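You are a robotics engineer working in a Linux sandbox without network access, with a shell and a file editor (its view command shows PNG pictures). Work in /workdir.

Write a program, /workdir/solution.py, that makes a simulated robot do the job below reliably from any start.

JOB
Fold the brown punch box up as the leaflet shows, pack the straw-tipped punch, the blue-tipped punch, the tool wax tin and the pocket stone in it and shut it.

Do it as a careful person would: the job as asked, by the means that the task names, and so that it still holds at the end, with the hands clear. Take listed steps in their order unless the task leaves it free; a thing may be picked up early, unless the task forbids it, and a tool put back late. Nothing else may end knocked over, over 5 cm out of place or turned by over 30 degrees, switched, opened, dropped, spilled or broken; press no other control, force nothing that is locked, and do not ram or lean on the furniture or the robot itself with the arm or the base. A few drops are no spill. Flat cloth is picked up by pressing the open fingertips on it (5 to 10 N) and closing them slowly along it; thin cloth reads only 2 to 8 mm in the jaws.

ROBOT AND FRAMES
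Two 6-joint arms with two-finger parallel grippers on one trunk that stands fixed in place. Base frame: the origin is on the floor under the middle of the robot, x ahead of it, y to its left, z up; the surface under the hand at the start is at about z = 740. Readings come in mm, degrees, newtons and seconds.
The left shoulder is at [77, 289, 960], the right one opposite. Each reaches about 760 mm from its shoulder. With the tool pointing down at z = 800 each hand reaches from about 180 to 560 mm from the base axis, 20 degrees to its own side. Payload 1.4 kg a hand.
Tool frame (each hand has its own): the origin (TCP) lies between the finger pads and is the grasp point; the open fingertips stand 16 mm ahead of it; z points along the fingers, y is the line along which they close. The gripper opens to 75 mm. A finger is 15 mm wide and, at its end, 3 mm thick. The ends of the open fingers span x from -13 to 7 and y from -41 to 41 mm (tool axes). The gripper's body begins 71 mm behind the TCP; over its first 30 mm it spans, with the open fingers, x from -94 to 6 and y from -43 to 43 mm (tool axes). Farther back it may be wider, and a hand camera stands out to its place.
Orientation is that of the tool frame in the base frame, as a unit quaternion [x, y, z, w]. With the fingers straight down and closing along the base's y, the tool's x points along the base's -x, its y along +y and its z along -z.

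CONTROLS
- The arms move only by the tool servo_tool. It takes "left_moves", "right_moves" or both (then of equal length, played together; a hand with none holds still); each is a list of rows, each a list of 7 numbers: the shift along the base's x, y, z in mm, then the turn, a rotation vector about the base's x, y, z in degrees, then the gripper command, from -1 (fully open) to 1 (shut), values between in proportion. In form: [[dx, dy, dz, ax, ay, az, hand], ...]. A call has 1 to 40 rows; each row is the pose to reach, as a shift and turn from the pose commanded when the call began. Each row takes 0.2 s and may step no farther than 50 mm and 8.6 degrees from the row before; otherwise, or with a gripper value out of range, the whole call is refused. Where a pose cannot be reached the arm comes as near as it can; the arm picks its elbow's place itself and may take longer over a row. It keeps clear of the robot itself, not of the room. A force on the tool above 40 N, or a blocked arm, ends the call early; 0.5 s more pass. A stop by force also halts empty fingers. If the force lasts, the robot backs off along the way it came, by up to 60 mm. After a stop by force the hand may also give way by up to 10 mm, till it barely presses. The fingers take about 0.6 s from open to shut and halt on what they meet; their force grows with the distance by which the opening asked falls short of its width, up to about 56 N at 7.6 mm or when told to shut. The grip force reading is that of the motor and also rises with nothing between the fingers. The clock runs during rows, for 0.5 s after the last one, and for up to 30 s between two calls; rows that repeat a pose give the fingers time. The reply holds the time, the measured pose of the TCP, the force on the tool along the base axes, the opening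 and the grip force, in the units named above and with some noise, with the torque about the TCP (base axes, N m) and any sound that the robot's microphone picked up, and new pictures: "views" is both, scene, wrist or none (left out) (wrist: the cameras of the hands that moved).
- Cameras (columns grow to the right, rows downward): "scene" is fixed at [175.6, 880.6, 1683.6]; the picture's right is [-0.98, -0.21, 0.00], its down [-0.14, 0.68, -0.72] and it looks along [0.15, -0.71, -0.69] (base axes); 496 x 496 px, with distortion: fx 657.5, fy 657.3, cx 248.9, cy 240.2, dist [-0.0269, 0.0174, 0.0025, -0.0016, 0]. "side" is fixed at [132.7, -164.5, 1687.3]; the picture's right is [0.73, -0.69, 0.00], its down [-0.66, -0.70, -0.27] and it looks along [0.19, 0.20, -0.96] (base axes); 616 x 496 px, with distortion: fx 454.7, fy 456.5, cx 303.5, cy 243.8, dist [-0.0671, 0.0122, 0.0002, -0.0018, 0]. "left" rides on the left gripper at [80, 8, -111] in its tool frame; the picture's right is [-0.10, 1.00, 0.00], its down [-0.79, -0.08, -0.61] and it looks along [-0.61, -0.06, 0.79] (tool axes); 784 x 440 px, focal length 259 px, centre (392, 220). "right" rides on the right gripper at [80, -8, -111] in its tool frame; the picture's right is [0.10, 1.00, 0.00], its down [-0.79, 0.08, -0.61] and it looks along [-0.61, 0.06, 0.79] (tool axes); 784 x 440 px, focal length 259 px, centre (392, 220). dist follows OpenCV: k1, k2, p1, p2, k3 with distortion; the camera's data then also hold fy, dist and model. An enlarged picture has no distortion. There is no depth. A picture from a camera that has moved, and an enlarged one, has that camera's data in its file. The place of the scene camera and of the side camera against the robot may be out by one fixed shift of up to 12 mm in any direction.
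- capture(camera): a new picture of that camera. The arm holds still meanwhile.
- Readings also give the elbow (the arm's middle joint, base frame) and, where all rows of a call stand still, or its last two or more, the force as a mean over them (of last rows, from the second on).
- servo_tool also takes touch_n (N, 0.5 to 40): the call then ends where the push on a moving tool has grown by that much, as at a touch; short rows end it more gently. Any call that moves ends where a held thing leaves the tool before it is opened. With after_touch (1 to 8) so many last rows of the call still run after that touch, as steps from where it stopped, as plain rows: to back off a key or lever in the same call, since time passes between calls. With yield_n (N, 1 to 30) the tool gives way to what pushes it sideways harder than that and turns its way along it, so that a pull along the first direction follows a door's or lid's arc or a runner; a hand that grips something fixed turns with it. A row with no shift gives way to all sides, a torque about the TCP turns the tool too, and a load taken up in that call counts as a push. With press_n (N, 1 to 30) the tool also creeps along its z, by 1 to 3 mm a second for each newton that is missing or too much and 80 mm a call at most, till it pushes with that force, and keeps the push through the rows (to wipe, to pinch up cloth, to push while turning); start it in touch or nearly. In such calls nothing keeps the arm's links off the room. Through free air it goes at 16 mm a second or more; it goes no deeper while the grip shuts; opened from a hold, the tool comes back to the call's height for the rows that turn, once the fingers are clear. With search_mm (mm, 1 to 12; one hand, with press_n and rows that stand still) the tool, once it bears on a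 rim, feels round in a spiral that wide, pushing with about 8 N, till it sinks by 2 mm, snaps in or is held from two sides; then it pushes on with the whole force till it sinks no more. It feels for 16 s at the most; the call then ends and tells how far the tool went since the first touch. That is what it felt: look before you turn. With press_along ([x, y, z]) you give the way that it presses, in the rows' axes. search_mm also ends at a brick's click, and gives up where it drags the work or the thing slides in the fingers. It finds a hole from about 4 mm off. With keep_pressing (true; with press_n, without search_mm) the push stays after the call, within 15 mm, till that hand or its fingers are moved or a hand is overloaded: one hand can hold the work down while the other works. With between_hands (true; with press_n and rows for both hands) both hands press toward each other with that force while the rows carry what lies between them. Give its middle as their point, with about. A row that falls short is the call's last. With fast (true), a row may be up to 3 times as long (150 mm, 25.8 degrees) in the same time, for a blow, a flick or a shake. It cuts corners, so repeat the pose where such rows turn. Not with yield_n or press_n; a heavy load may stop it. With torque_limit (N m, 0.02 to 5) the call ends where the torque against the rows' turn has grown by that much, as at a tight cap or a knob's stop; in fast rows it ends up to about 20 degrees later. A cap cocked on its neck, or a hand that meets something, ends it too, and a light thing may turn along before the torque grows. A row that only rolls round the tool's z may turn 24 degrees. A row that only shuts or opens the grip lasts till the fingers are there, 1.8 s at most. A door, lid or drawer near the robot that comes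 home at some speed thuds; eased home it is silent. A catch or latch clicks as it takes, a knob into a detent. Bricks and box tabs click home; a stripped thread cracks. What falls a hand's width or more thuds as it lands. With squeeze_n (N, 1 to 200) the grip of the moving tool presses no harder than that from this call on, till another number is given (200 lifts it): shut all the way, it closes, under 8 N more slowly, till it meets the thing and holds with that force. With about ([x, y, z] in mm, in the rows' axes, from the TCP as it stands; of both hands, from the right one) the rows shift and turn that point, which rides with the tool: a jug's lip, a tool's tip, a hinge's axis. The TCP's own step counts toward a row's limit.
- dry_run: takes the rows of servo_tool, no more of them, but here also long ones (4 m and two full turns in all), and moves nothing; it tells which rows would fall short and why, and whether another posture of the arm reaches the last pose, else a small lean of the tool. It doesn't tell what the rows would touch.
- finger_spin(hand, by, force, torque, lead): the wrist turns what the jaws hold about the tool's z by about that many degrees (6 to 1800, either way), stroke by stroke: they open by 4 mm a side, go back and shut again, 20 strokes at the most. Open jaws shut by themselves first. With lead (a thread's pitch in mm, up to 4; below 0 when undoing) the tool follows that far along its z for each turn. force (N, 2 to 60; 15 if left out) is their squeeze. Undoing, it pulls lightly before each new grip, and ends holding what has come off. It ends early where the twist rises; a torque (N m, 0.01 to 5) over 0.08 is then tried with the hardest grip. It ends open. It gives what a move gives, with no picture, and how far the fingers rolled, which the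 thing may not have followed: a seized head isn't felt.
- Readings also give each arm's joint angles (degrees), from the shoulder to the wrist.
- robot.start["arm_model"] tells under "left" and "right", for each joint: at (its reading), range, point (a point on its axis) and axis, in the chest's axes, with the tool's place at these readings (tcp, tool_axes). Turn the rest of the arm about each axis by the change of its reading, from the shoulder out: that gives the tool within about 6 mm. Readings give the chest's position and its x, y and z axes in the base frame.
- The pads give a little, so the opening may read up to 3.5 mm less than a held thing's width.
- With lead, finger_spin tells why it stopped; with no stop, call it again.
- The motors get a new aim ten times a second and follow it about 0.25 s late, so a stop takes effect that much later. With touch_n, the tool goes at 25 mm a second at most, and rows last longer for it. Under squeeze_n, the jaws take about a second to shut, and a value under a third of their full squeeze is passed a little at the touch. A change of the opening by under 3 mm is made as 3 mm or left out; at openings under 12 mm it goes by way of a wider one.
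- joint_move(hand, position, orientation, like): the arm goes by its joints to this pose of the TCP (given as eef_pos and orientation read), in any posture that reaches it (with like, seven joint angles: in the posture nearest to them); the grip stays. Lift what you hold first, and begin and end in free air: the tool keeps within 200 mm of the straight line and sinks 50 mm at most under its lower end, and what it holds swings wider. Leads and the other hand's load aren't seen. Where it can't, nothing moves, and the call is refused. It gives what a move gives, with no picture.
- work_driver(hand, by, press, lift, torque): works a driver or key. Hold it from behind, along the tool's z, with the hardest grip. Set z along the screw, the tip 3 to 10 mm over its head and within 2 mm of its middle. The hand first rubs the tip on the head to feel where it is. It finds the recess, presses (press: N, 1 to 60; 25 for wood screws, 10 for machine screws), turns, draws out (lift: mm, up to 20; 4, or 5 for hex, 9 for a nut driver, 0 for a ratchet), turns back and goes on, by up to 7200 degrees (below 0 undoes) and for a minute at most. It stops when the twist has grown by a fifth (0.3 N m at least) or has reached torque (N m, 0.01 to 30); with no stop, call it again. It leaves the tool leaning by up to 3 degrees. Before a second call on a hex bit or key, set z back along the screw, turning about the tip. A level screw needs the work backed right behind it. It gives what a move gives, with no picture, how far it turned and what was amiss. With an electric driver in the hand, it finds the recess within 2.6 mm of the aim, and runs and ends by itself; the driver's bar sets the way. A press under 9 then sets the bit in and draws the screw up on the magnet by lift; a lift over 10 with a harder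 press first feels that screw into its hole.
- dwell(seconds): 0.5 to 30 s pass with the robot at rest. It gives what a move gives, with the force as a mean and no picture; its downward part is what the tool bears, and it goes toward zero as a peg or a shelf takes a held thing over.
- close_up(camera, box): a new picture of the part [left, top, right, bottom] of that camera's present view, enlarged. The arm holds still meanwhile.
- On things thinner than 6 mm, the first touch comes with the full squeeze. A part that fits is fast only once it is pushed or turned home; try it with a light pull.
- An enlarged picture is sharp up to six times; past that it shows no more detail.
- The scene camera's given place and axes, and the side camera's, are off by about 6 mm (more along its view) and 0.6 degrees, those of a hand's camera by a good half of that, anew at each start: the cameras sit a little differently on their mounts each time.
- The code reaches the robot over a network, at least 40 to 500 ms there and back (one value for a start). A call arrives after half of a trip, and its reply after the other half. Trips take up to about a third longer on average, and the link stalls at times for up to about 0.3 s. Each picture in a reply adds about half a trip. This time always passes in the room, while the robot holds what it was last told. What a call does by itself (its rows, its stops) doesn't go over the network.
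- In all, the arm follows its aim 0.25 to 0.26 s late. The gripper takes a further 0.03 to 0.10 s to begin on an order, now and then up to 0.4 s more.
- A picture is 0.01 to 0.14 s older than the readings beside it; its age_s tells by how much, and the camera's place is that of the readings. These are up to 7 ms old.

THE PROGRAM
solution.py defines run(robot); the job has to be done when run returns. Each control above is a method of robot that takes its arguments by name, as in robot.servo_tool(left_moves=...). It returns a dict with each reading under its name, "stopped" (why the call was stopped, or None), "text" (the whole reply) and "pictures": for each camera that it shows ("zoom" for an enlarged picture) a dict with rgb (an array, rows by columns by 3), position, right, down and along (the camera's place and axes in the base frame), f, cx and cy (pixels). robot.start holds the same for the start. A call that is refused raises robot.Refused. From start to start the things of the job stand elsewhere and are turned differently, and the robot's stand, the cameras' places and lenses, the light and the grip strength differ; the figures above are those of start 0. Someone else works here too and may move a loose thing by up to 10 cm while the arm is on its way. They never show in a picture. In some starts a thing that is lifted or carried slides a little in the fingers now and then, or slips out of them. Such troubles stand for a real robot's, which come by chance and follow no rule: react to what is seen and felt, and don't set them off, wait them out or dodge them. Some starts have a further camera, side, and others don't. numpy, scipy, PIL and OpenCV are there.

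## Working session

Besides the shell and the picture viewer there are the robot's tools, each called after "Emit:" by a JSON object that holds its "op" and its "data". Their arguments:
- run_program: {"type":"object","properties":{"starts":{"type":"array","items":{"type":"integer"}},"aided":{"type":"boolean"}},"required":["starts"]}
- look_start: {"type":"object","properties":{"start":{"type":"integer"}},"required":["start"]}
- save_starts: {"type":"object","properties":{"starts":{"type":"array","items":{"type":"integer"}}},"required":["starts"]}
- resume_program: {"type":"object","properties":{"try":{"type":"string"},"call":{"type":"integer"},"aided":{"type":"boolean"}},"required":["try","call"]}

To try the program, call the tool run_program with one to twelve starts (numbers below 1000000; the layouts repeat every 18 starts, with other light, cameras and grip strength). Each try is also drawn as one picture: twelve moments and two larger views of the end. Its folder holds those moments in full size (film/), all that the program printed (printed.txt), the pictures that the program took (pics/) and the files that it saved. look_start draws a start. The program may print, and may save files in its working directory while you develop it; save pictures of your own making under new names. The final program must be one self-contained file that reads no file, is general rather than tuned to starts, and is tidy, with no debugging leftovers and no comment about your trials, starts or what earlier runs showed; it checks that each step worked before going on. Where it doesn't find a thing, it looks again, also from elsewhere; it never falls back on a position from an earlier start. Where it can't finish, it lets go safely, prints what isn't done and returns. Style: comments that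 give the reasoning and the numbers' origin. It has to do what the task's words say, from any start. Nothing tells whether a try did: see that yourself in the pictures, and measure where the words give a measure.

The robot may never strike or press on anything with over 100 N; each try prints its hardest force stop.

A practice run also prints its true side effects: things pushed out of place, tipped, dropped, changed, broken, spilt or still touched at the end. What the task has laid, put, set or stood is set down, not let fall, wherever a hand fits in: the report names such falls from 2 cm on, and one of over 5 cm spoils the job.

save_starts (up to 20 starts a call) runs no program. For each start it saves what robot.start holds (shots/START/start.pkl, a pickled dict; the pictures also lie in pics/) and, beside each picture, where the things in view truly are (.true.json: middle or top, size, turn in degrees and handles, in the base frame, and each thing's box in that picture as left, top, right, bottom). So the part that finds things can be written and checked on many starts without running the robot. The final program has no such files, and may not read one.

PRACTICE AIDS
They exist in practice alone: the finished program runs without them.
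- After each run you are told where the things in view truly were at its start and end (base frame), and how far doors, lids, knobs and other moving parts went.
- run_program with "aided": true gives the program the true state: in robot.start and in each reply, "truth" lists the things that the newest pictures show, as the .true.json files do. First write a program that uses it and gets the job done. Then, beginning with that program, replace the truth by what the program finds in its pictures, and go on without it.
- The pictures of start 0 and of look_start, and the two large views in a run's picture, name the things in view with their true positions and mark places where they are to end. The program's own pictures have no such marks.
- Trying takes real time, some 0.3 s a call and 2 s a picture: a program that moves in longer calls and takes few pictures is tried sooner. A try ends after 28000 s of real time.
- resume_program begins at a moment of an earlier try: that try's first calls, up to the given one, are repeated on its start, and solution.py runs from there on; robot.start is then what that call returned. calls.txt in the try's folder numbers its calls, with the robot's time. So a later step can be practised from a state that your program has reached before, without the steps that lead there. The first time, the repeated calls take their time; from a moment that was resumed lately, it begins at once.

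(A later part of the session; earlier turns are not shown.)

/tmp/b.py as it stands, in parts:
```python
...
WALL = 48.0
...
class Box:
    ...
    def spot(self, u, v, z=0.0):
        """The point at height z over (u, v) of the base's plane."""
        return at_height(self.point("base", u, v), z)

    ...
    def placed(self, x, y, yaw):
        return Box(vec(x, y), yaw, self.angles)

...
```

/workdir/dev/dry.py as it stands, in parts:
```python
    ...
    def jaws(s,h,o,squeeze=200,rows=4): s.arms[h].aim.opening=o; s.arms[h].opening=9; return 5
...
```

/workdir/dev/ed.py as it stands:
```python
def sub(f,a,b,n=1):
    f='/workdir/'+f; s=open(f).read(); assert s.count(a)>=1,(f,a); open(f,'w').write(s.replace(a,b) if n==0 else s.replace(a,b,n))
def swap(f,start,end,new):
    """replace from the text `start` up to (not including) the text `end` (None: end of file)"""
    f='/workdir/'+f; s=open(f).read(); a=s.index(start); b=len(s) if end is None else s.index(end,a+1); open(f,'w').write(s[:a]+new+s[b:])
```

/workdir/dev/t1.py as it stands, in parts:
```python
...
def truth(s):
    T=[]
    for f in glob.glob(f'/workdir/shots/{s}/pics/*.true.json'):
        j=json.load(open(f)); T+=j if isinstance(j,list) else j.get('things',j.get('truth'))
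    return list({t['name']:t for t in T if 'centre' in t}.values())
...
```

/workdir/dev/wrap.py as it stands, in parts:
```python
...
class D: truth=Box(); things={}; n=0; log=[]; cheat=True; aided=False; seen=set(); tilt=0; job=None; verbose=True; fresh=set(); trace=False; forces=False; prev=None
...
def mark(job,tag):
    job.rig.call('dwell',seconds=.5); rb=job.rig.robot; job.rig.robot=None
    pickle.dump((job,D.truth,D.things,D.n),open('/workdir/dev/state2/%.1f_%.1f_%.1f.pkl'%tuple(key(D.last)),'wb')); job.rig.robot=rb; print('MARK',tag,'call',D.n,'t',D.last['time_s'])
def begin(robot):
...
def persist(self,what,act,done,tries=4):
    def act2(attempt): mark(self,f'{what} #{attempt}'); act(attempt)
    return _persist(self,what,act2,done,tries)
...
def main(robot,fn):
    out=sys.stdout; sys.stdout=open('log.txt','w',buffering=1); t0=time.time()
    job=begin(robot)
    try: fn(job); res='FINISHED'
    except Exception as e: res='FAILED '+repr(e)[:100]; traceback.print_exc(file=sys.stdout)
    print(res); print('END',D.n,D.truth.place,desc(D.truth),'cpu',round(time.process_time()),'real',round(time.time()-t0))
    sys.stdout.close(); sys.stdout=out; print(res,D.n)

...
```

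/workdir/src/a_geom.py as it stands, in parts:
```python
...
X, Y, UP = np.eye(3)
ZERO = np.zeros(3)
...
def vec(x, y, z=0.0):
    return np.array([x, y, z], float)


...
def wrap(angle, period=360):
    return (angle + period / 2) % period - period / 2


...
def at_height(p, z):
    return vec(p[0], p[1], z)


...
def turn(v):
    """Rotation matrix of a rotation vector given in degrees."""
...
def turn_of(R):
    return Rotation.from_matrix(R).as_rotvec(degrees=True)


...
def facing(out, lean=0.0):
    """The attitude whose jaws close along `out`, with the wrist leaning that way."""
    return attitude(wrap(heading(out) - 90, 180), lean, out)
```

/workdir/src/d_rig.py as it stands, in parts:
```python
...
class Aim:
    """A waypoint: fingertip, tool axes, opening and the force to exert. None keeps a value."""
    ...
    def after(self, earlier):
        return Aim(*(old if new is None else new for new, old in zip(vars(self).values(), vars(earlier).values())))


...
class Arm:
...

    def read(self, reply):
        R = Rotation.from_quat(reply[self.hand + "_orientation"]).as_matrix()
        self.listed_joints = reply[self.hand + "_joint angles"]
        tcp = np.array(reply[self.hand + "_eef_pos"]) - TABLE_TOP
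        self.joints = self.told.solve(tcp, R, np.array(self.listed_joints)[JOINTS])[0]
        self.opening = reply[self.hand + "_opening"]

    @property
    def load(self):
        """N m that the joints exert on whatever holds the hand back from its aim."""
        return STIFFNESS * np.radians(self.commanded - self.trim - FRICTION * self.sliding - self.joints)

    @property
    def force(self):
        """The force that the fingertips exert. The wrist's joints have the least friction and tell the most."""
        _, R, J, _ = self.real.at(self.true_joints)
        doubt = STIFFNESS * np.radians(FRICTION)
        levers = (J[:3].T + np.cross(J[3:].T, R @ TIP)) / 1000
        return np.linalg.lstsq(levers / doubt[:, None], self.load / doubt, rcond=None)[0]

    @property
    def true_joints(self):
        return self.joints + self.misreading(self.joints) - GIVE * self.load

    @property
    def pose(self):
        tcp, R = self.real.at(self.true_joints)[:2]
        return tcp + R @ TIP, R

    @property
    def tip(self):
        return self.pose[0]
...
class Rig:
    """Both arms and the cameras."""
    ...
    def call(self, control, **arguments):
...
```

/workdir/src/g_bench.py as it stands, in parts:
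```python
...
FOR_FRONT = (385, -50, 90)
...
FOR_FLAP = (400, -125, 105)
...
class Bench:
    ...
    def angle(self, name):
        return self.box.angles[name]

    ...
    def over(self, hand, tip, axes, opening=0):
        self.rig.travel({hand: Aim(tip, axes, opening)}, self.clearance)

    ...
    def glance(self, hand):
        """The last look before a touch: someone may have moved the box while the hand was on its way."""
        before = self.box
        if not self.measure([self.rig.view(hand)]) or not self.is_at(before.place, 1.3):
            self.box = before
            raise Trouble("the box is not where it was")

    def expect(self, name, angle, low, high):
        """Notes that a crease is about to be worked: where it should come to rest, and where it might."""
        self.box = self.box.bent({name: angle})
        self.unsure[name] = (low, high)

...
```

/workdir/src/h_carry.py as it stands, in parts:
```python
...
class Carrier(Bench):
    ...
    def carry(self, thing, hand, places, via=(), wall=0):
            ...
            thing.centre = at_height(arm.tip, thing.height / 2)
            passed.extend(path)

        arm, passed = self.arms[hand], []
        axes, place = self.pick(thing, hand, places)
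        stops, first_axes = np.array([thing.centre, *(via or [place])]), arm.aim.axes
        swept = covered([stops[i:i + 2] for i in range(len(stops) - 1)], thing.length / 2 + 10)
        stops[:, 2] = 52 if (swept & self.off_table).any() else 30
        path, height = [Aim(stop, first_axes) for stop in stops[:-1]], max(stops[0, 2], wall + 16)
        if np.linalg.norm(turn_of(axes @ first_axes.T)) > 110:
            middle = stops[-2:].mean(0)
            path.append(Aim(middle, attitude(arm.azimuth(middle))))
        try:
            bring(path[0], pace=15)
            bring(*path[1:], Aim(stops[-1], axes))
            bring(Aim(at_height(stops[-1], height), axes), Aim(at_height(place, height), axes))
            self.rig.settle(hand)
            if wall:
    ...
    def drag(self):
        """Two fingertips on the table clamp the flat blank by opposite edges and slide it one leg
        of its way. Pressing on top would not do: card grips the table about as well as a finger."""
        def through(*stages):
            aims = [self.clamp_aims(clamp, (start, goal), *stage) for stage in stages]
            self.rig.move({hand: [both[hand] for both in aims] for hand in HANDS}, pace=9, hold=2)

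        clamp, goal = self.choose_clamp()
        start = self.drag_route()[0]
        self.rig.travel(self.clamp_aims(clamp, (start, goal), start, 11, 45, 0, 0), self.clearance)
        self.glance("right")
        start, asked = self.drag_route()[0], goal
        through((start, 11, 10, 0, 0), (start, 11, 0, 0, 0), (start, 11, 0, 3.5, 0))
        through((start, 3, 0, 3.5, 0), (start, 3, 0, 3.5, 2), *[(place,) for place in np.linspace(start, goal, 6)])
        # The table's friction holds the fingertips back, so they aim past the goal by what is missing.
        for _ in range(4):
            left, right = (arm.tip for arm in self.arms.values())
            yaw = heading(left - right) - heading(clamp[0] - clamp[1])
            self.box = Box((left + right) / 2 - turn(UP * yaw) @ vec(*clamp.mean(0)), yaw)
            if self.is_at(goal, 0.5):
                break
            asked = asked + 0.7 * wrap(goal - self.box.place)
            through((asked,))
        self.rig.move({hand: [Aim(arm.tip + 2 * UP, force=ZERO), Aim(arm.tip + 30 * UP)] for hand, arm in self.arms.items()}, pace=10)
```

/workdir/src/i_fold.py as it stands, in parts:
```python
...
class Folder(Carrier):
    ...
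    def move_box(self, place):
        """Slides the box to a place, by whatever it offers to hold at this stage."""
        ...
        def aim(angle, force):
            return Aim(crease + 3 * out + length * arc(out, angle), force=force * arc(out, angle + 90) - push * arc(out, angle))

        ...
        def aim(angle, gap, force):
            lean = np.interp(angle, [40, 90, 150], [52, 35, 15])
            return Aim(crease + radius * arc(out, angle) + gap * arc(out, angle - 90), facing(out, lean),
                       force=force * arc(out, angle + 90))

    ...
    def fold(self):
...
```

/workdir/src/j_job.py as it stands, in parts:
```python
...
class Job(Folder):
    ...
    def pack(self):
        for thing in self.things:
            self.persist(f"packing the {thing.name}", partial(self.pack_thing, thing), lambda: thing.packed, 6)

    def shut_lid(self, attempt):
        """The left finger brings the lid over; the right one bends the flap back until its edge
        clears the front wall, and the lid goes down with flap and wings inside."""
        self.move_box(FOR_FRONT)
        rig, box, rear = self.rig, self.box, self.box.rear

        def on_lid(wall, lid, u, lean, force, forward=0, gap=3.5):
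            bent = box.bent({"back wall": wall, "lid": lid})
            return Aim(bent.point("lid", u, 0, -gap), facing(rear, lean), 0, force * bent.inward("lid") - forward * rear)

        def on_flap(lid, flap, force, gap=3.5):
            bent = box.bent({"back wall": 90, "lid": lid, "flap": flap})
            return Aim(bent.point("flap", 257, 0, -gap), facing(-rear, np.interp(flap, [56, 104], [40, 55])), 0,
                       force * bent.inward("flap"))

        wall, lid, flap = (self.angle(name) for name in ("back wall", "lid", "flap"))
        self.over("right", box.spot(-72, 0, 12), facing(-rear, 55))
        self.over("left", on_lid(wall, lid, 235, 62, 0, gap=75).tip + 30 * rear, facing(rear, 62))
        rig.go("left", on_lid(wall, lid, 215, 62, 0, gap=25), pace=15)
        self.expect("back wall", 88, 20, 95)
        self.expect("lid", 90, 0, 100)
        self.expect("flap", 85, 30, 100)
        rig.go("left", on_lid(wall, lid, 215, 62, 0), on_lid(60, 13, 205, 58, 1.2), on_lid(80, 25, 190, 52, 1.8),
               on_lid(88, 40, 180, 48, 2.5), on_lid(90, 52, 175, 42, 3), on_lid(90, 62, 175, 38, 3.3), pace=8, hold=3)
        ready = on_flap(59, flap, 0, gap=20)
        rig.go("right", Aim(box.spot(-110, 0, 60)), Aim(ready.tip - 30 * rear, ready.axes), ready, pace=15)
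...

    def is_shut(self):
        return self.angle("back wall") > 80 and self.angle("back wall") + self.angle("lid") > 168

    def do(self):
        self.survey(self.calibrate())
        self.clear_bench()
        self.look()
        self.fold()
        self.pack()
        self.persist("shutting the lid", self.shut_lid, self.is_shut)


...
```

View /tmp/show.png

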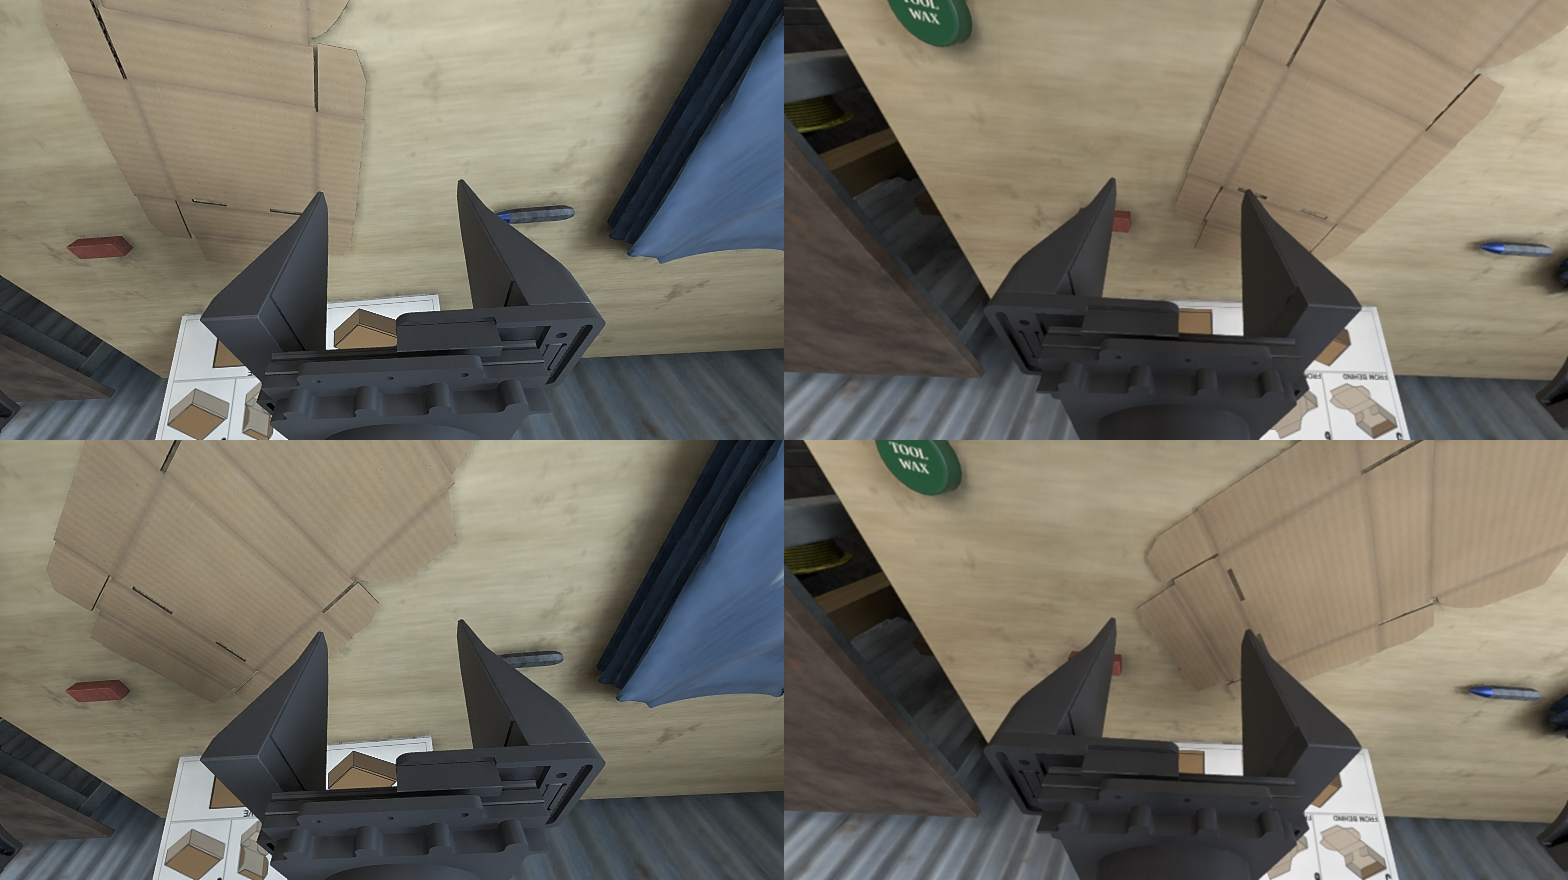

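```bash
cd /workdir; grep -l 'not between the fingers' runs/*/log.txt runs/*/printed.txt 2>/dev/null | tr '\n' ' '; grep -c . /dev/null; grep -l 'is not where it was\|does not stay' runs/*/log.txt runs/*/printed.txt 2>/dev/null | tr '\n' ' '; cat > /tmp/e.py <<'E'
import sys; sys.path[:0]=['/workdir/dev']
from ed import *
f='src/h_carry.py'
sub(f,'''        # The table's friction holds the fingertips back, so they aim past the goal by what is missing.
        for _ in range(4):''','''        # The table's friction holds the fingertips back, so they aim past the goal by what is
        # missing, but not so far that they would wedge.
        most = vec(20, 20, 8)
        for _ in range(4):''')
sub(f,"asked = asked + 0.7 * wrap(goal - self.box.place)","asked = np.clip(asked + 0.7 * wrap(goal - self.box.place), goal - most, goal + most)")
E
python3 /tmp/e.py; grep MARK runs/094_start48/log.txt | grep -v moving | cut -c6-60 | tr '\n' ';'
cat > dev/inject.py <<'E'
"""Fault injection for practice."""
from wrap import *
_go=Rig.go
PLAN=[]   # (thing prefix, bring number 1..3, fraction)
class S: k=0; thing=None
_c=Carrier.carry
def carry(self,thing,*a): S.k=0; S.thing=thing; return _c(self,thing,*a)
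Carrier.carry=carry
def go(self,hand,*path,**o):
    if sys._getframe(1).f_code.co_name=='bring':
        S.k+=1
        if PLAN and S.thing.name.startswith(PLAN[0][0]) and PLAN[0][1]==S.k:
            fr=PLAN.pop(0)[2]; a=self.arms[hand]
            if len(path)>1: _go(self,hand,*path[:-1],**o)
            b=path[-1].after(a.aim); _go(self,hand,Aim(a.aim.tip+(b.tip-a.aim.tip)*fr,turn(turn_of(b.axes@a.aim.axes.T)*fr)@a.aim.axes),**o)
            self.jaws(hand,a.opening+10); self.jaws(hand,0,30); self.call('capture',camera=hand); t=D.things[S.thing.name]
            print('  DROPPED',D.n,S.thing.name,((np.array(t['centre'])-D.truth.centre)@turn(UP*D.truth.yaw))[:2],t['centre'][2],wrap(t['yaw']-D.truth.yaw,180),t.get('tilt'))
            path=path[-1:]
    return _go(self,hand,*path,**o)
Rig.go=go
def shove(job,dx,dy,dyaw):
    """moves the box without telling the program"""
    old=job.box; job.move_box(old.place+vec(dx,dy,dyaw)); job.box=job.box.placed(*old.place); print('  SHOVED',D.n,D.truth.place)
def finish(job): job.pack(); job.persist("shutting the lid", job.shut_lid, job.is_shut)
E
cat > solution.py <<'E'
import sys; sys.path[:0]=['/workdir/dev']
from inject import *
D.cheat=False
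PLAN+=[('straw',2,.5),('straw',3,.25),('blue',3,.9),('tool',3,.6),('pocket',3,.35)]
def run(robot): main(robot,finish)
E
```

```text
runs/073_start1/log.txt 0
runs/069_start0/log.txt runs/069_start2/log.txt runs/073_start10/log.txt runs/073_start11/log.txt runs/073_start2/log.txt runs/073_start4/log.txt runs/089_start41/log.txt runs/065_start13/printed.txt raising the right side #0 call 101 t 163.6;raising the left side #0 call 157 t 264.1;folding the back ears #0 call 198 t 332.4;folding the front ears #0 call 239 t 424.5;squaring the sides #0 call 265 t 488.0;locking the front wall #0 call 284 t 524.7;raising the back wall #0 call 325 t 609.5;folding the left wing #0 call 349 t 658.1;folding the right wing #0 call 376 t 713.2;folding the flap #0 call 403 t 764.9;packing the straw-tipped punch #0 call 439 t 823.6;packing the blue-tipped punch #0 call 484 t 892.0;packing the tool wax tin #0 call 510 t 931.0;packing the pocket stone #0 call 539 t 970.3;shutting the lid #0 call 567 t 1011.1;
```

Emit:
{"op": "resume_program", "data": {"try": "094_start48", "call": 439, "aided": true}}

```text
start 48: the program ran to its end; ended at 1266 s after 309 calls; force stops 0; side effects: sold wax was dropped, not set down; picture: runs/095_start48/film.png
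truly, at the start (base frame, mm): brown punch box middle [435.0, 44.0, 741.0], turned -120.0 degrees; straw-tipped punch middle [377.0, 244.0, 749.0], turned -98.0 degrees; brown punch box inside top [437.0, 44.0, 743.0], turned -120.0 degrees; blue-tipped punch middle [513.0, 215.0, 748.0], turned -127.0 degrees; tool wax tin middle [560.0, -234.0, 749.0], turned -25.0 degrees; pocket stone middle [476.0, -237.0, 748.0], turned 93.0 degrees; brown punch box inner wall middle [316.0, 114.0, 741.0], turned to 0.0 degrees (shut 90.0, open 0.0); brown punch box wall top middle [338.0, 101.0, 741.0], turned to -0.0 degrees (shut 90.0, open 0.0); brown punch box front wall middle [360.0, 88.0, 741.0], turned to -0.0 degrees (shut 90.0, open 0.0); brown punch box left front ear middle [408.0, 175.0, 741.0], turned to -0.0 degrees (shut 90.0, open 0.0); brown punch box right front ear middle [308.0, 4.0, 741.0], turned to -0.0 degrees (shut 90.0, open 0.0); brown punch box left side middle [485.0, 130.0, 741.0], turned to -0.0 degrees (shut 90.0, open 0.0); brown punch box right side middle [386.0, -41.0, 741.0], turned to -0.0 degrees (shut 90.0, open 0.0); brown punch box back wall middle [510.0, 1.0, 741.0], turned to -0.0 degrees (shut 90.0, open 0.0); brown punch box left back ear middle [560.0, 87.0, 741.0], turned to 0.0 degrees (shut 90.0, open 0.0); brown punch box right back ear middle [460.0, -84.0, 741.0], turned to 0.0 degrees (shut 90.0, open 0.0)
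truly, at the end (base frame, mm): brown punch box middle [388.0, -53.0, 741.0], turned 0.0 degrees; straw-tipped punch middle [383.0, -18.0, 752.0], turned 179.0 degrees; brown punch box inside top [388.0, -51.0, 743.0], turned 0.0 degrees; tool wax tin middle [440.0, -58.0, 752.0], turned 31.0 degrees; pocket stone middle [409.0, -98.0, 754.0], turned 179.0 degrees; brown punch box wall top middle [388.0, -114.0, 787.0], turned to 81.6 degrees (shut 90.0, open 0.0); brown punch box lid flap middle [388.0, -105.0, 791.0], turned to 95.0 degrees (shut 90.0, open 0.0); brown punch box front wall middle [388.0, -117.0, 764.0], turned to 89.4 degrees (shut 90.0, open 0.0); brown punch box inner wall middle [388.0, -110.0, 765.0], turned to 97.4 degrees (shut 90.0, open 0.0); brown punch box back wall middle [389.0, 12.0, 764.0], turned to 88.6 degrees (shut 90.0, open 0.0); brown punch box lid middle [388.0, -45.0, 798.0], turned to 80.5 degrees (shut 90.0, open 0.0); brown punch box left back ear middle [338.0, 7.0, 763.0], turned to 93.9 degrees (shut 90.0, open 0.0); brown punch box right back ear middle [440.0, 7.0, 763.0], turned to 92.2 degrees (shut 90.0, open 0.0); brown punch box right lid wing middle [461.0, -52.0, 782.0], turned to 88.2 degrees (shut 90.0, open 0.0); brown punch box left lid wing middle [316.0, -51.0, 782.0], turned to 88.6 degrees (shut 90.0, open 0.0); brown punch box right side middle [465.0, -53.0, 764.0], turned to 90.8 degrees (shut 90.0, open 0.0)
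truly, parts that move: brown punch box inner wall turns from 90 (shut) to 0 (open) degrees: 0 at the start, 0 to 111.8 on the way, 97.4 at the end; brown punch box wall top turns from 90 (shut) to 0 (open) degrees: -0 at the start, -0 to 98.4 on the way, 81.6 at the end; brown punch box front wall turns from 90 (shut) to 0 (open) degrees: -0 at the start, -0.9 to 90.7 on the way, 89.4 at the end; brown punch box left front ear turns from 90 (shut) to 0 (open) degrees: -0 at the start, -73.1 to 143.6 on the way, 89.6 at the end; brown punch box right front ear turns from 90 (shut) to 0 (open) degrees: -0 at the start, -70.7 to 144.3 on the way, 89.6 at the end; brown punch box left side turns from 90 (shut) to 0 (open) degrees: -0 at the start, -0 to 159.1 on the way, 91.3 at the end; brown punch box right side turns from 90 (shut) to 0 (open) degrees: -0 at the start, -0 to 158.4 on the way, 90.8 at the end; brown punch box back wall turns from 90 (shut) to 0 (open) degrees: -0 at the start, -0.8 to 90.9 on the way, 88.6 at the end
FINISHED 748
```

```bash
cd /workdir; grep -v 'look ok\|glance ok' runs/095*/log.txt | cut -c1-170; grep -B5 -A3 'not between' runs/073_start1/log.txt | cut -c1-170
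```

```text
MARK packing the straw-tipped punch #0 call 440 t 824.6
MARK moving the box #0 call 441 t 825.7
  carry 460 straw-tipped punch left [372.7 336.1   9.5] 181 ([373.0, 336.0, 749.0], -180.0) -> [(array([413. , -33.7,   3. ]), np.float64(120.27475049772465))]
  sight 464 stays straw- True 0.64 [ 5.4 -1. ]
  sight 468 stays straw- True 0.67 [ 5.3 -1.9]
  DROPPED 476 straw-tipped punch [ 51.9 189.3] 749.0 -62.0 0
packing the straw-tipped punch: the straw-tipped punch is not between the fingers; trying again
MARK packing the straw-tipped punch #1 call 487 t 894.8
  sight 491 find straw- False 0.00 [373.1 335.1   9.5]
  sight 493 find straw- True 0.17 [14.3  9.8]
  carry 496 straw-tipped punch left [340.7 146.5   9.5] 149 ([331.0, 136.0, 749.0], 149.0) -> [(array([413.7, -34.2,   3. ]), np.float64(120.27487298209019))]
  sight 498 stays straw- True 0.61 [ 5.  -1.7]
  sight 500 stays straw- True 0.63 [ 4.4 -2.5]
  DROPPED 509 straw-tipped punch [ 33.7 143.3] 749.0 -85.0 0
packing the straw-tipped punch: the straw-tipped punch is not between the fingers; trying again
MARK packing the straw-tipped punch #2 call 519 t 936.1
MARK moving the box #0 call 520 t 937.2
  sight 541 find straw- True 0.40 [ 2.4 -3.1]
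  carry 543 straw-tipped punch left [350.8  82.7   9.5] 121 ([353.0, 85.0, 749.0], 121.0) -> [(array([414.7, -35. ,   3. ]), np.float64(119.68994287643054))]
  sight 546 stays straw- True 0.65 [ 3.8 -3. ]
  sight 549 stays straw- True 0.66 [ 3.8 -2.2]
  sight 563 pack_thing straw- True 0.67 [ 2.1 -2.1]
MARK packing the blue-tipped punch #0 call 569 t 1004.5
  carry 571 blue-tipped punch left [513.8 266.    8.5] 270 ([514.0, 267.0, 748.0], -90.0) -> [(array([393.4, -46.5,   3. ]), np.float64(119.75350369613096))]
  sight 574 stays blue-t True 0.70 [3.2 0.4]
  sight 578 stays blue-t True 0.70 [4.4 0.1]
  DROPPED 587 blue-tipped punch [16.1 13.8] 751.0 -90.0 0
packing the blue-tipped punch: the blue-tipped punch is not between the fingers; trying again
MARK packing the blue-tipped punch #1 call 598 t 1047.2
  sight 603 find blue-t True 0.17 [11.6 -5.3]
MARK packing the tool wax tin #0 call 607 t 1055.1
  carry 610 tool wax tin right [ 556.4 -239.1    9. ] 0 ([560.0, -234.0, 749.0], -25.0) -> [(array([342.1, -31.5,   3. ]), np.float64(119.72426925449861))]
  sight 614 stays tool w True 0.70 [ 1.9 -2.6]
  sight 618 stays tool w True 0.70 [ 2. -1.]
  DROPPED 627 tool wax tin [ -3.1 -51.3] 752.0 -59.0 0
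packing the tool wax tin: the tool wax tin is not between the fingers; trying again
MARK packing the tool wax tin #1 call 639 t 1100.3
  sight 643 find tool w True 0.44 [ 1.5 -6.1]
MARK packing the pocket stone #0 call 648 t 1107.9
  carry 650 pocket stone right [ 516.5 -314.9    8. ] 92 ([523.0, -316.0, 748.0], 91.0) -> [(array([368. , -88.5,   3. ]), np.float64(119.61996337708683))]
  sight 654 stays pocket True 0.70 [-2.4 -0.4]
  sight 656 stays pocket True 0.70 [-2.3  0.6]
  DROPPED 665 pocket stone [ -18.1 -115.4] 748.0 -89.0 0
packing the pocket stone: the pocket stone is not between the fingers; trying again
MARK packing the pocket stone #1 call 676 t 1149.5
  sight 679 find pocket True 0.55 [0.2 0.3]
  carry 680 pocket stone right [ 422.6 -162.     8. ] 120 ([427.0, -163.0, 748.0], 121.0) -> [(array([368.9, -88.5,   3. ]), np.float64(119.65287325540066))]
  sight 683 stays pocket True 0.37 [-0.8 -0.6]
  sight 685 stays pocket True 0.30 [ 1.2 -5. ]
  sight 699 pack_thing pocket True 0.53 [-2.9  4.7]
MARK shutting the lid #0 call 705 t 1189.8
MARK moving the box #0 call 706 t 1190.8
FINISHED
END 748 [388. -53.  90.] fw=89 wt=82 iw=97 bw=89 l=80 f=95 ls=91 lfe=90 lbe=94 lw=89 rs=91 rfe=90 rbe=92 rw=88 cpu 21 real 311
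  carry 53 pocket stone right [ 441.6 -237.1    8. ] 91 ([450.0, -241.0, 748.0], -89.0) -> [(array([ 515., -250.,    0.]), 90)]
  sight 55 pick pocket True 1.00 [2.8 1.6]
  sight 66 clear_bench pocket True 1.00 [2.8 1.4]
  carry 69 tool wax tin right [ 351.5 -373.     9. ] 0 ([358.0, -374.0, 749.0], 83.0) -> [(array([ 330., -375.,    0.]), None)]
  sight 72 pick tool w True 1.00 [4.3 0.8]
clearing the bench: the tool wax tin is not between the fingers; trying again
  sight 83 find tool w False 0.00 [ 352.4 -370.2    9. ]
  sight 87 find tool w False 0.00 [ 352.4 -370.2    9. ]
  sight 89 find tool w True 1.00 [ 8.3 -7. ]
```

```bash
cd /workdir; for f in runs/089*/log.txt runs/094*/log.txt runs/095*/log.txt; do grep 'look.* l=' $f | tail -1 | cut -c1-110; done; cat src/c_view.py | sed -n '95,259p'
```

```text
  604 persist/look ok n785 0.95 d[-7.1 -1.7 -0.4] bw=87+3 l=96-10 f=84-15 rbe=89-5
  597 persist/look ok n714 0.97 d[-3.9 -0.3  0.3] bw=87+3 l=96-10 f=84-15
  647 persist/look ok n709 0.94 d[-3.8  1.3  0.1] bw=87+1 l=96-9 f=84-20 rbe=89-6
  600 persist/look ok n705 0.98 d[-3.3  8.   1.3] bw=87+4 l=96-11 f=84-15 lbe=89+5
  409 persist/look ok n641 0.87 d[-6.7  6.5  0.2] l=7+5 lw=89+5
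  613 persist/look ok n710 0.97 d[6.1 0.2 0.4] bw=87+3 l=96-10 f=84-15
  625 persist/look ok n664 0.90 d[-3.2 -2.9  0.3] bw=87+2 l=94-8 f=86-20 rbe=89-5
  630 persist/look ok n655 0.91 d[-0.7 -0.9  0.5] bw=87+3 l=96-10 f=84-17 lbe=89+4
  646 persist/look ok n755 0.97 d[ 6.6 -2.6  0.3] bw=87+1 l=94-6 f=86-21
  621 persist/look ok n673 0.83 d[-4.3 -1.2  0.3] bw=87+1 l=96-9 f=84-14 rbe=89-5
  613 persist/look ok n720 0.95 d[0.5 5.1 1.6] bw=87+3 l=96-10 f=84-16 rbe=89-5
  609 persist/look ok n695 0.93 d[-4.8  0.4 -0.9] bw=87+1 l=96-9 f=84-18 rbe=89-5
  631 persist/look ok n674 0.97 d[-2.2  1.5  1.3] bw=87+2 l=96-9 f=84-18 lbe=89+5
  610 persist/look ok n700 0.96 d[-11.9  -4.3  -0.4] bw=87+1 l=96-9 f=84-21 lbe=89+4
  563 persist/look ok n703 0.96 d[ 1.9 -1.2 -0.6] bw=87+3 l=96-10 f=84-16
  610 persist/look ok n688 0.90 d[-3.7  1.4  0.2] bw=87+4 l=96-10 f=84-15 rbe=89-6
  633 persist/look ok n697 0.92 d[ 0.8 -5.6  0. ] bw=87+0 l=96-8 f=84-19
  667 persist/look ok n667 0.93 d[-9.9  2.4  0. ] bw=87+1 l=96-9 f=84-20
  748 persist/look ok n596 0.96 d[-3.7  1.  -0.7] bw=89+2 l=80-0 f=95-30
        out = np.einsum("nij,nj->ni", R, EDGE_OUT[chosen])
        along = np.cross(R[:, :, 2], out)
        to_eye = unit(view.place - place)
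        across = unit(np.cross(along, to_eye))
        across *= np.where((across * out).sum(1) < 0, -1, 1)[:, None]
        px = view.project(place)
        sideways = view.project(place + across) - px
        tangent = view.project(place + along) - px
        stretch = unit(tangent) * np.maximum(3, 3.2 * np.linalg.norm(tangent, axis=1, keepdims=True))
        normal = unit(tangent)[:, ::-1] * [-1, 1]
        scale = (sideways * normal).sum(1)
        normal, scale = normal * np.sign(scale)[:, None], abs(scale)
        width = np.where(EDGE_CUT[chosen], abs((R[:, :, 2] * across).sum(1)), 1) * CARD * scale
        hits = card_hits(frames, view.place, place)
        hits[panel, np.arange(len(panel))] = np.nan
        seen = ~(hits < -3).any(0) & (abs((along * to_eye).sum(1)) < 0.95)
        seen &= ((px > 3) & (px < np.array(view.light.shape[::-1]) - 3)).all(1)
        beyond = place + across * ((width / 2 + 3.5) / np.maximum(scale, 1e-3))[:, None]
        rim = np.isnan(card_hits(frames, view.place, beyond)).all(0)
        rim &= abs((out * across).sum(1)) > 0.15
        band = EDGE_CUT[chosen] & ((out * to_eye).sum(1) > 0) & (width > 1.0)
        keep = seen & (rim | band)
        self.panel, self.place, self.across = panel[keep], place[keep], across[keep]
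        self.px, self.stretch, self.normal = px[keep], stretch[keep], normal[keep]
        self.width, self.rim, self.band = width[keep], rim[keep], band[keep]

    def evidence(self, offsets):
        """For each edge point and each offset across the edge (px): the strength of the edge
        there (1 is a clear one), and whether the picture is free of other things there."""
        def read(image, across, lengths=np.linspace(-1, 1, 6)):
            px = self.px[:, None] + (offsets + across[:, None])[..., None] * self.normal[:, None]
            return lookup(image, px + np.multiply.outer(lengths, self.stretch)[:, :, None])

        view, half = self.view, self.width / 2
        free = np.minimum(read(view.clear, half + 2.5, [0.0]), read(view.clear, -half - 2.5, [0.0]))[0] > 0.5
        within, beyond = read(view.red, half - 2).mean(0) / CARD_HUE, read(view.red, half + 2).mean(0) / CARD_HUE
        hue = (within - beyond) / 0.8 * np.clip(2.6 - 1.8 * beyond, 0, 1)
        inside = (read(view.light, half * 0.4) + read(view.light, -half * 0.4)) / 2
        sides = np.array([read(view.light, half + 1.2), read(view.light, -half - 1.2)])
        level = sides.mean(1)
        dark = (level.min(0) + 0.3 * np.minimum(np.ptp(level, axis=0), 0.25) - inside.mean(0)) / 0.2
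        fluted = (inside.std(0) - sides.std(1).mean(0)) / 0.1
        band = np.maximum(dark, 0.15 * dark) + fluted + 0.3 * np.clip(hue, -1, 1) * self.rim[:, None]
        return np.where(self.band[:, None], band, hue) * free, free

    def support(self):
        """For each edge point: 1 where the picture bears it out, -1 where not, 0 where hidden."""
        strength, free = self.evidence(np.arange(-1.5, 1.6, 0.75))
        return np.clip(2.5 * strength.max(1) - 1.4, -1, 1) * free[:, 2]


def search_box(view, box, panels, reach, spacing, yaws):
    """The best place within `reach` on a grid: card hue just inside the outline, table outside."""
    edges = Edges(view, box, panels)
    if not any(box.angles.values()):
        rim = EDGE_CUT & (panel_under((EDGE_PLACE + 8 * EDGE_OUT)[:, :2]) < 0)
        place, across = EDGE_PLACE[rim], EDGE_OUT[rim]
    else:
        R = turn(UP * box.yaw)
        place, across = (edges.place[edges.rim] - box.centre) @ R, edges.across[edges.rim] @ R
    every = max(1, len(place) // 110)
    pairs = place[::every] + np.array([-1, 1])[:, None, None] * across[::every] * max(3, spacing * 0.8)
    hue = np.where(view.clear > 0.5, np.clip(view.red / CARD_HUE, 0, 1), np.nan).astype(np.float32)
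    steps = np.arange(-reach, reach + 0.1, spacing)
    centres = box.centre + np.array([(x, y, 0) for x in steps for y in steps])
    best = (-np.inf, box)
    for yaw in box.yaw + np.asarray(yaws):
        px = view.project(centres[:, None, None] + pairs @ turn(UP * yaw).T)
        values = lookup(hue, px, np.nan)
        scores = np.nan_to_num(values[:, 0] - values[:, 1] - 0.2).sum(1)
        if scores.max() > best[0]:
            best = (scores.max(), Box(centres[scores.argmax()], wrap(yaw), box.angles))
    return best[1]


def edge_misses(view, box, panels, radius, pivot):
    """How far (px) each edge in the picture lies from the model's, how far that can be trusted,
    and how it changes with the camera's place (6), the box's (3) and each crease's angle."""
    edges = Edges(view, box, panels)
    offsets = np.arange(-radius, radius + 0.1, 0.5)
    strength, _ = edges.evidence(offsets)
    ranked = np.tanh(strength / 1.5) * (1 - 0.25 * (offsets / radius) ** 2)
    peak, rows = ranked.argmax(1), np.arange(len(strength))
    inner = np.clip(peak, 1, len(offsets) - 2)
    a, b, c = (strength[rows, inner + i] for i in (-1, 0, 1))
    miss = offsets[inner] + 0.5 * np.clip(0.5 * (a - c) / np.minimum(a - 2 * b + c, -1e-6), -1, 1)
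    trust = np.clip(2 * b - 0.8, 0, 1) * (peak == inner) * np.where(edges.band, 1, 0.6)
    pull = np.stack([((view.project(edges.place + e * 0.1) - edges.px) * edges.normal).sum(1) * 10
                     for e in np.eye(3)], 1)

    def twist(about):
        return np.radians(np.cross(edges.place - about, pull))

    columns = [-pull, -twist(pivot), pull[:, :2], twist(box.centre)[:, 2:]]
    for k, name in enumerate(NAMES[1:], 1):
        crease, into = box.crease(name)
        axis = np.cross(into, box.inward(PANELS[name][0]))
        columns.append((twist(crease) @ axis * CARRIES[edges.panel, k])[:, None])
    return miss, trust, np.hstack(columns)


def fit_box(views, box, camera_play, box_play, angle_play, panels=NAMES, radii=(9, 6, 4, 3, 2, 2)):
    """Draws the model's edges onto the pictures', by moving the cameras, the box and the creases,
    each held back by its play (one standard deviation; mm and degrees). Returns the box and the
    information that the edges give about the cameras' places and then the box's numbers."""
    shared = 6 * len(views)
    plays = np.r_[np.tile(np.repeat(camera_play, 3), len(views)), box_play[0], box_play,
                  [angle_play.get(name, 0) for name in NAMES[1:]]]
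    prior = np.diag(1 / np.maximum(plays, 1e-3) ** 2)
    total, pivot = np.zeros(len(plays)), box.centre
    for radius in radii:
        miss, trust, slopes = zip(*(edge_misses(view, box, panels, radius, pivot) for view in views))
        miss, trust = np.concatenate(miss), np.concatenate(trust)
        J = np.hstack([block_diag(*(s[:, :6] for s in slopes)), np.vstack(slopes)[:, 6:]])
        step = np.zeros(len(plays))
        for scale in np.geomspace(radius, max(0.8, radius / 4), 6):
            # Neighbouring points share their errors, hence the low weight for each.
            weight = trust / (1 + ((miss - J @ step) / scale) ** 2) ** 2 / (1.5 * scale ** 2)
            information = J.T @ (J * weight[:, None])
            step = np.linalg.solve(information + prior, J.T @ (weight * miss) - prior @ total)
        total += step
        for view, change in zip(views, step[:shared].reshape(-1, 6)):
            view.nudge(change, pivot)
        x, y, yaw, *bends = step[shared:]
        angles = {name: box.angles[name] + bend for name, bend in zip(NAMES[1:], bends) if name in angle_play}
        box = Box(box.centre + vec(x, y), wrap(box.yaw + yaw), {**box.angles, **angles})
    return box, information


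def agreement(views, box, panels=NAMES):
    """How many edge points the pictures bear out, and their share of those in sight."""
    support = np.concatenate([Edges(view, box, panels).support() for view in views])
    return (support > 0).sum(), (support > 0).sum() / max(1, (support != 0).sum())


def scan_creases(views, box, scans):
    """The box with each crease of `scans` at the angle in its range that the pictures bear out
    best. A panel carries those beyond it, so the scan starts both from what is expected and from
    the low ends."""
    def rating(trial, names):
        panels = [panel for panel in NAMES if set(names) & set(lineage(panel))]
        return sum(np.maximum(Edges(view, trial, panels).support(), -0.3).sum() for view in views)

    results = []
    for trial in (box, box.bent({name: low for name, (low, _) in scans.items()})):
        for name, (low, high) in scans.items():
            trial = max((trial.bent({name: angle}) for angle in np.arange(low, high + 1, 2.5)), key=partial(rating, names=[name]))
        results.append(trial)
    return max(results, key=partial(rating, names=scans))


def locate_box(views, box, scans, reach=0):
    """Measures the box, starting from its last known state. `scans` gives the range of each crease
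    that has just been worked. With `reach` it is first searched for that far around."""
    steady = [name for name in NAMES if not set(lineage(name)) & set(scans)]
    give = {name: 1.5 * len(views) for name in NAMES[1:] if box.angles[name] not in (0, LOCKED.get(name))}
    if reach:
        guesses = [search_box(view, box, steady, reach, 6, np.arange(-45, 46, 5)) for view in views]
        guesses = [fit_box(views, guess, (0, 0), (10, 4), {}, steady, (9, 6, 4))[0] for guess in guesses]
        box = max(guesses, key=lambda guess: agreement(views, guess, steady)[0])
    box = fit_box(views, box, (0.7, 0.15), (8, 3), give, steady, (9, 6, 4, 3))[0]
    box = scan_creases(views, box, scans) if scans else box
    return fit_box(views, box, (0.7, 0.15), (3, 1), {**give, **dict.fromkeys(scans, 3)}, radii=(4, 3, 2, 2))[0]
```

```bash
cd /workdir; ls runs | tail -3; grep -n 'most = \|np.clip(asked' src/h_carry.py; ls dev/fallback*; sed -n 1,40p src/j_job.py | grep -n 'wide\|in_box'
```

```text
094_start53
094_start55
095_start48
260:        most = vec(20, 20, 8)
267:            asked = np.clip(asked + 0.7 * wrap(goal - self.box.place), goal - most, goal + most)
dev/fallback_082.py
dev/fallback_094.py
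6:    def in_box(self, thing):
14:        if self.in_box(thing):
20:        # The gripper's rail passes wide of the raised lid, and the hand goes up only just before the wall.
21:        wide = np.sign(v) * max(abs(v), 215)
22:        middle, via = self.box.spot(0, 0), [self.box.spot(u, wide), self.box.spot(60, np.sign(v) * 215)] * int(u > 60)
26:        thing.packed = self.sight(thing, [self.rig.view(hand)], CARD) and self.in_box(thing)
```

```bash
cd /workdir; cat > /tmp/e.py <<'E'
import sys; sys.path[:0]=['/workdir/dev']
from ed import *
f='src/j_job.py'
sub(f,'''    def shut_lid(self, attempt):
        """The left finger''','''    def tuck_lid(self):
        """The left finger''')
sub(f,'''        self.move_box(FOR_FRONT)
        rig, box, rear = self.rig, self.box, self.box.rear
''','''        self.over("right", self.box.spot(-100, 0, 50), facing(-self.box.rear, 55))
        self.glance("right")
        rig, box, rear = self.rig, self.box, self.box.rear
''')
sub(f,'''        self.over("right", box.spot(-72, 0, 12), facing(-rear, 55))
''','''        rig.go("right", Aim(box.spot(-85, 0, 12)), Aim(box.spot(-72, 0, 12)), pace=15)
''')
swap(f,'    def is_shut(self)','    def do(self)','''    @property
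    def lid_slope(self):
        """180 is level. A shut lid, sunk between the walls, measures 174 to 178 in the pictures."""
        return self.angle("back wall") + self.angle("lid")

    def shut_lid(self, attempt):
        self.move_box(FOR_FRONT)
        if self.lid_slope < 165:
            return self.tuck_lid()
        # This low, the flap is already inside, and a push on the lid is all that is missing.
        above = self.box.spot(-30, 0, 95)
        self.over("left", above, facing(self.box.rear, 30))
        self.expect("lid", 90, 70, 100)
        self.rig.go("left", Aim(at_height(above, WALL)), Aim(force=-8 * UP), pace=8, hold=3)
        self.rig.go("left", Aim(force=ZERO), Aim(above), pace=10)

''')
sub(f,'self.shut_lid, self.is_shut)','self.shut_lid, lambda: self.lid_slope > 172)')
f='src/h_carry.py'
sub(f,'''        path, height = [Aim(stop, first_axes) for stop in stops[:-1]], max(stops[0, 2], wall + 16)
''','''        height = max(stops[0, 2], wall + 16)
        if np.linalg.norm(thing.centre - place) < 140:
            stops[:, 2] = height
        path = [Aim(stop, first_axes) for stop in stops[:-1]]
''')
sub('dev/inject.py','job.shut_lid, job.is_shut)','job.shut_lid, lambda: job.lid_slope>172)')
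E
python3 /tmp/e.py; cat > solution.py <<'E'
import sys; sys.path[:0]=['/workdir/dev']
from inject import *
D.cheat=False
_p=Bench.persist
SH={'folding the back ears':(60,-60,10),'locking the front wall':(-50,-70,-15),'raising the back wall':(60,60,12),'folding the left wing':(-40,70,-15),'folding the flap':(-30,-80,10),'packing the blue-tipped punch':(40,-80,-10),'shutting the lid':(50,60,15)}
HOME={'folding the back ears':FOR_FRONT,'locking the front wall':FOR_FRONT,'folding the flap':FOR_FLAP,'shutting the lid':FOR_FRONT}
def persist(self,what,act,done,tries=4):
    if what in SH:
        if what in HOME: self.move_box(HOME[what])
        shove(self,*SH.pop(what))
    return _p(self,what,act,done,tries)
Bench.persist=persist
def f(job): job.fold(); finish(job)
def run(robot): main(robot,f)
E
```

```text
(no output)
```

Emit:
{"op": "resume_program", "data": {"try": "094_start48", "call": 198, "aided": true}}

```text
start 48: the program ran to its end; ended at 1675 s after 779 calls; force stops 0; side effects: none; picture: runs/096_start48/film.png
truly, at the start (base frame, mm): brown punch box middle [435.0, 44.0, 741.0], turned -120.0 degrees; straw-tipped punch middle [377.0, 244.0, 749.0], turned -98.0 degrees; brown punch box inside top [437.0, 44.0, 743.0], turned -120.0 degrees; blue-tipped punch middle [513.0, 215.0, 748.0], turned -127.0 degrees; tool wax tin middle [560.0, -234.0, 749.0], turned -25.0 degrees; pocket stone middle [476.0, -237.0, 748.0], turned 93.0 degrees; brown punch box inner wall middle [316.0, 114.0, 741.0], turned to 0.0 degrees (shut 90.0, open 0.0); brown punch box wall top middle [338.0, 101.0, 741.0], turned to -0.0 degrees (shut 90.0, open 0.0); brown punch box front wall middle [360.0, 88.0, 741.0], turned to -0.0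 degrees (shut 90.0, open 0.0); brown punch box left front ear middle [408.0, 175.0, 741.0], turned to -0.0 degrees (shut 90.0, open 0.0); brown punch box right front ear middle [308.0, 4.0, 741.0], turned to -0.0 degrees (shut 90.0, open 0.0); brown punch box left side middle [485.0, 130.0, 741.0], turned to -0.0 degrees (shut 90.0, open 0.0); brown punch box right side middle [386.0, -41.0, 741.0], turned to -0.0 degrees (shut 90.0, open 0.0); brown punch box back wall middle [510.0, 1.0, 741.0], turned to -0.0 degrees (shut 90.0, open 0.0); brown punch box left back ear middle [560.0, 87.0, 741.0], turned to 0.0 degrees (shut 90.0, open 0.0); brown punch box right back ear middle [460.0, -84.0, 741.0], turned to 0.0 degrees (shut 90.0, open 0.0)
truly, at the end (base frame, mm): brown punch box middle [392.0, -51.0, 741.0], turned 0.0 degrees; straw-tipped punch middle [389.0, -5.0, 752.0], turned 177.0 degrees; brown punch box inside top [392.0, -50.0, 743.0], turned 0.0 degrees; blue-tipped punch middle [396.0, -29.0, 751.0], turned -6.0 degrees; tool wax tin middle [355.0, -70.0, 752.0], turned 40.0 degrees; pocket stone middle [417.0, -81.0, 751.0], turned -180.0 degrees; brown punch box wall top middle [392.0, -112.0, 787.0], turned to 82.1 degrees (shut 90.0, open 0.0); brown punch box front wall middle [392.0, -116.0, 764.0], turned to 89.4 degrees (shut 90.0, open 0.0); brown punch box inner wall middle [392.0, -108.0, 765.0], turned to 96.9 degrees (shut 90.0, open 0.0); brown punch box lid flap middle [392.0, -104.0, 762.0], turned to 83.8 degrees (shut 90.0, open 0.0); brown punch box right front ear middle [440.0, -112.0, 764.0], turned to 89.6 degrees (shut 90.0, open 0.0); brown punch box left front ear middle [344.0, -112.0, 764.0], turned to 89.6 degrees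 (shut 90.0, open 0.0); brown punch box back wall middle [392.0, 14.0, 764.0], turned to 87.4 degrees (shut 90.0, open 0.0); brown punch box lid middle [392.0, -44.0, 783.0], turned to 95.8 degrees (shut 90.0, open 0.0); brown punch box left back ear middle [341.0, 10.0, 764.0], turned to 89.4 degrees (shut 90.0, open 0.0); brown punch box right back ear middle [443.0, 10.0, 764.0], turned to 89.4 degrees (shut 90.0, open 0.0)
truly, parts that move: brown punch box inner wall turns from 90 (shut) to 0 (open) degrees: 0 at the start, 0 to 110.8 on the way, 96.9 at the end; brown punch box wall top turns from 90 (shut) to 0 (open) degrees: -0 at the start, -0 to 98.3 on the way, 82.1 at the end; brown punch box front wall turns from 90 (shut) to 0 (open) degrees: -0 at the start, -0.1 to 90.6 on the way, 89.4 at the end; brown punch box left front ear turns from 90 (shut) to 0 (open) degrees: -0 at the start, -73.1 to 146.3 on the way, 89.6 at the end; brown punch box right front ear turns from 90 (shut) to 0 (open) degrees: -0 at the start, -70.7 to 144.5 on the way, 89.6 at the end; brown punch box left side turns from 90 (shut) to 0 (open) degrees: -0 at the start, -0 to 159.1 on the way, 89.9 at the end; brown punch box right side turns from 90 (shut) to 0 (open) degrees: -0 at the start, -0 to 158.4 on the way, 89.9 at the end; brown punch box back wall turns from 90 (shut) to 0 (open) degrees: -0 at the start, -1 to 91.2 on the way, 87.4 at the end
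FINISHED 977
```

```bash
cd /workdir; grep -v 'look ok\|glance ok\|sight\|moving the box #0\|carry \|JM' runs/096*/log.txt | cut -c1-170; tail -6 runs/096*/log.txt | cut -c1-170
```

```text
NO EXACT STATE /workdir/dev/state2/332.4_353.5_357.0.pkl
MARK raising the right side #0 call 201 t 333.7
MARK raising the left side #0 call 226 t 376.3
MARK raising the left side #1 call 247 t 415.1
  SHOVED 301 [ 449. -112.  100.]
MARK folding the back ears #0 call 302 t 511.1
  306 pin/glance FAIL n14 0.04 d[-65.9  57.9 -10.5] 
folding the back ears: the box is not where it was; trying again
  314 persist/look FAIL n17 0.02 d[-65.9  57.9 -10.5] 
MARK folding the back ears #1 call 315 t 528.0
MARK folding the front ears #0 call 353 t 618.0
MARK squaring the sides #0 call 377 t 679.7
  SHOVED 414 [ 340. -124.   76.]
MARK locking the front wall #0 call 415 t 746.8
  419 pinch/glance FAIL n8 0.03 d[47.8 70.1 14.5] 
locking the front wall: the box is not where it was; trying again
  427 persist/look FAIL n10 0.01 d[47.8 70.1 14.5] 
MARK locking the front wall #1 call 428 t 769.6
  scoop 459 front wall 84.5 1.3 -> r 79.5
  !! 474 servo_tool ['heard: click, click'] None
  SHOVED 500 [449.  11. 102.]
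MARK raising the back wall #0 call 501 t 903.2
  503 pinch/glance FAIL n6 0.02 d[-65.4 -58.7 -12.1] 
raising the back wall: the box is not where it was; trying again
  511 persist/look FAIL n15 0.02 d[-65.4 -58.7 -12.1] 
MARK raising the back wall #1 call 512 t 917.0
  SHOVED 552 [348. -48.  76.]
MARK folding the left wing #0 call 553 t 991.5
  556 pinch/glance FAIL n7 0.03 d[ 35.5 -66.6  14.2] 
folding the left wing: the box is not where it was; trying again
  563 persist/look FAIL n24 0.03 d[ 35.5 -66.6  14.2] 
MARK folding the left wing #1 call 564 t 1006.2
MARK folding the right wing #0 call 593 t 1064.0
  SHOVED 653 [ 375. -205.  115.]
MARK folding the flap #0 call 654 t 1163.3
  660 pinch/glance FAIL n4 0.01 d[ 24.3  79.9 -10.4] f=-5+5
folding the flap: the box is not where it was; trying again
  668 persist/look FAIL n8 0.01 d[ 24.3  79.9 -10.4] f=-5+5
MARK folding the flap #1 call 669 t 1186.2
MARK packing the straw-tipped punch #0 call 700 t 1239.7
  SHOVED 759 [ 426. -130.   22.]
MARK packing the blue-tipped punch #0 call 760 t 1332.7
  776 carry/glance FAIL n26 0.08 d[-41.2  78.2   8.3] 
packing the blue-tipped punch: the box is not where it was; trying again
  790 persist/look FAIL n51 0.07 d[-41.2  78.2   8.3] 
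MARK packing the blue-tipped punch #1 call 791 t 1385.8
MARK packing the tool wax tin #0 call 837 t 1454.4
  trim 844 right [-0.1 -0.9  2.5 -1.5 -0.1 -0.1] [ 4.  70.6 36.1 68.7 91.5 58.1]
MARK packing the pocket stone #0 call 863 t 1491.8
  SHOVED 922 [442.   3. 105.]
MARK shutting the lid #0 call 923 t 1582.5
  925 tuck_lid/glance FAIL n5 0.02 d[-58.5 -54.6 -16.1] l=8+5
shutting the lid: the box is not where it was; trying again
  933 persist/look FAIL n38 0.05 d[-58.5 -54.6 -16.1] l=8+5
MARK shutting the lid #1 call 934 t 1600.5
FINISHED
END 977 [392. -51.  90.] fw=89 wt=82 iw=97 bw=87 l=96 f=84 ls=90 lfe=90 lbe=89 lw=88 rs=90 rfe=90 rbe=89 rw=88 cpu 77 real 950
  939 pinch/glance ok n167 0.76 d[-4.1  0.6 -1.2] l=8+4
  950 persist/look ok n678 0.83 d[-4.7  0.1 -0.8] 
  953 tuck_lid/glance ok n170 0.81 d[-5.2  3.2 -1.1] l=8+4
  977 persist/look ok n688 0.93 d[-4.6  0.9 -0.3] bw=87+3 l=96-10 f=84-15
FINISHED
END 977 [392. -51.  90.] fw=89 wt=82 iw=97 bw=87 l=96 f=84 ls=90 lfe=90 lbe=89 lw=88 rs=90 rfe=90 rbe=89 rw=88 cpu 77 real 950
```

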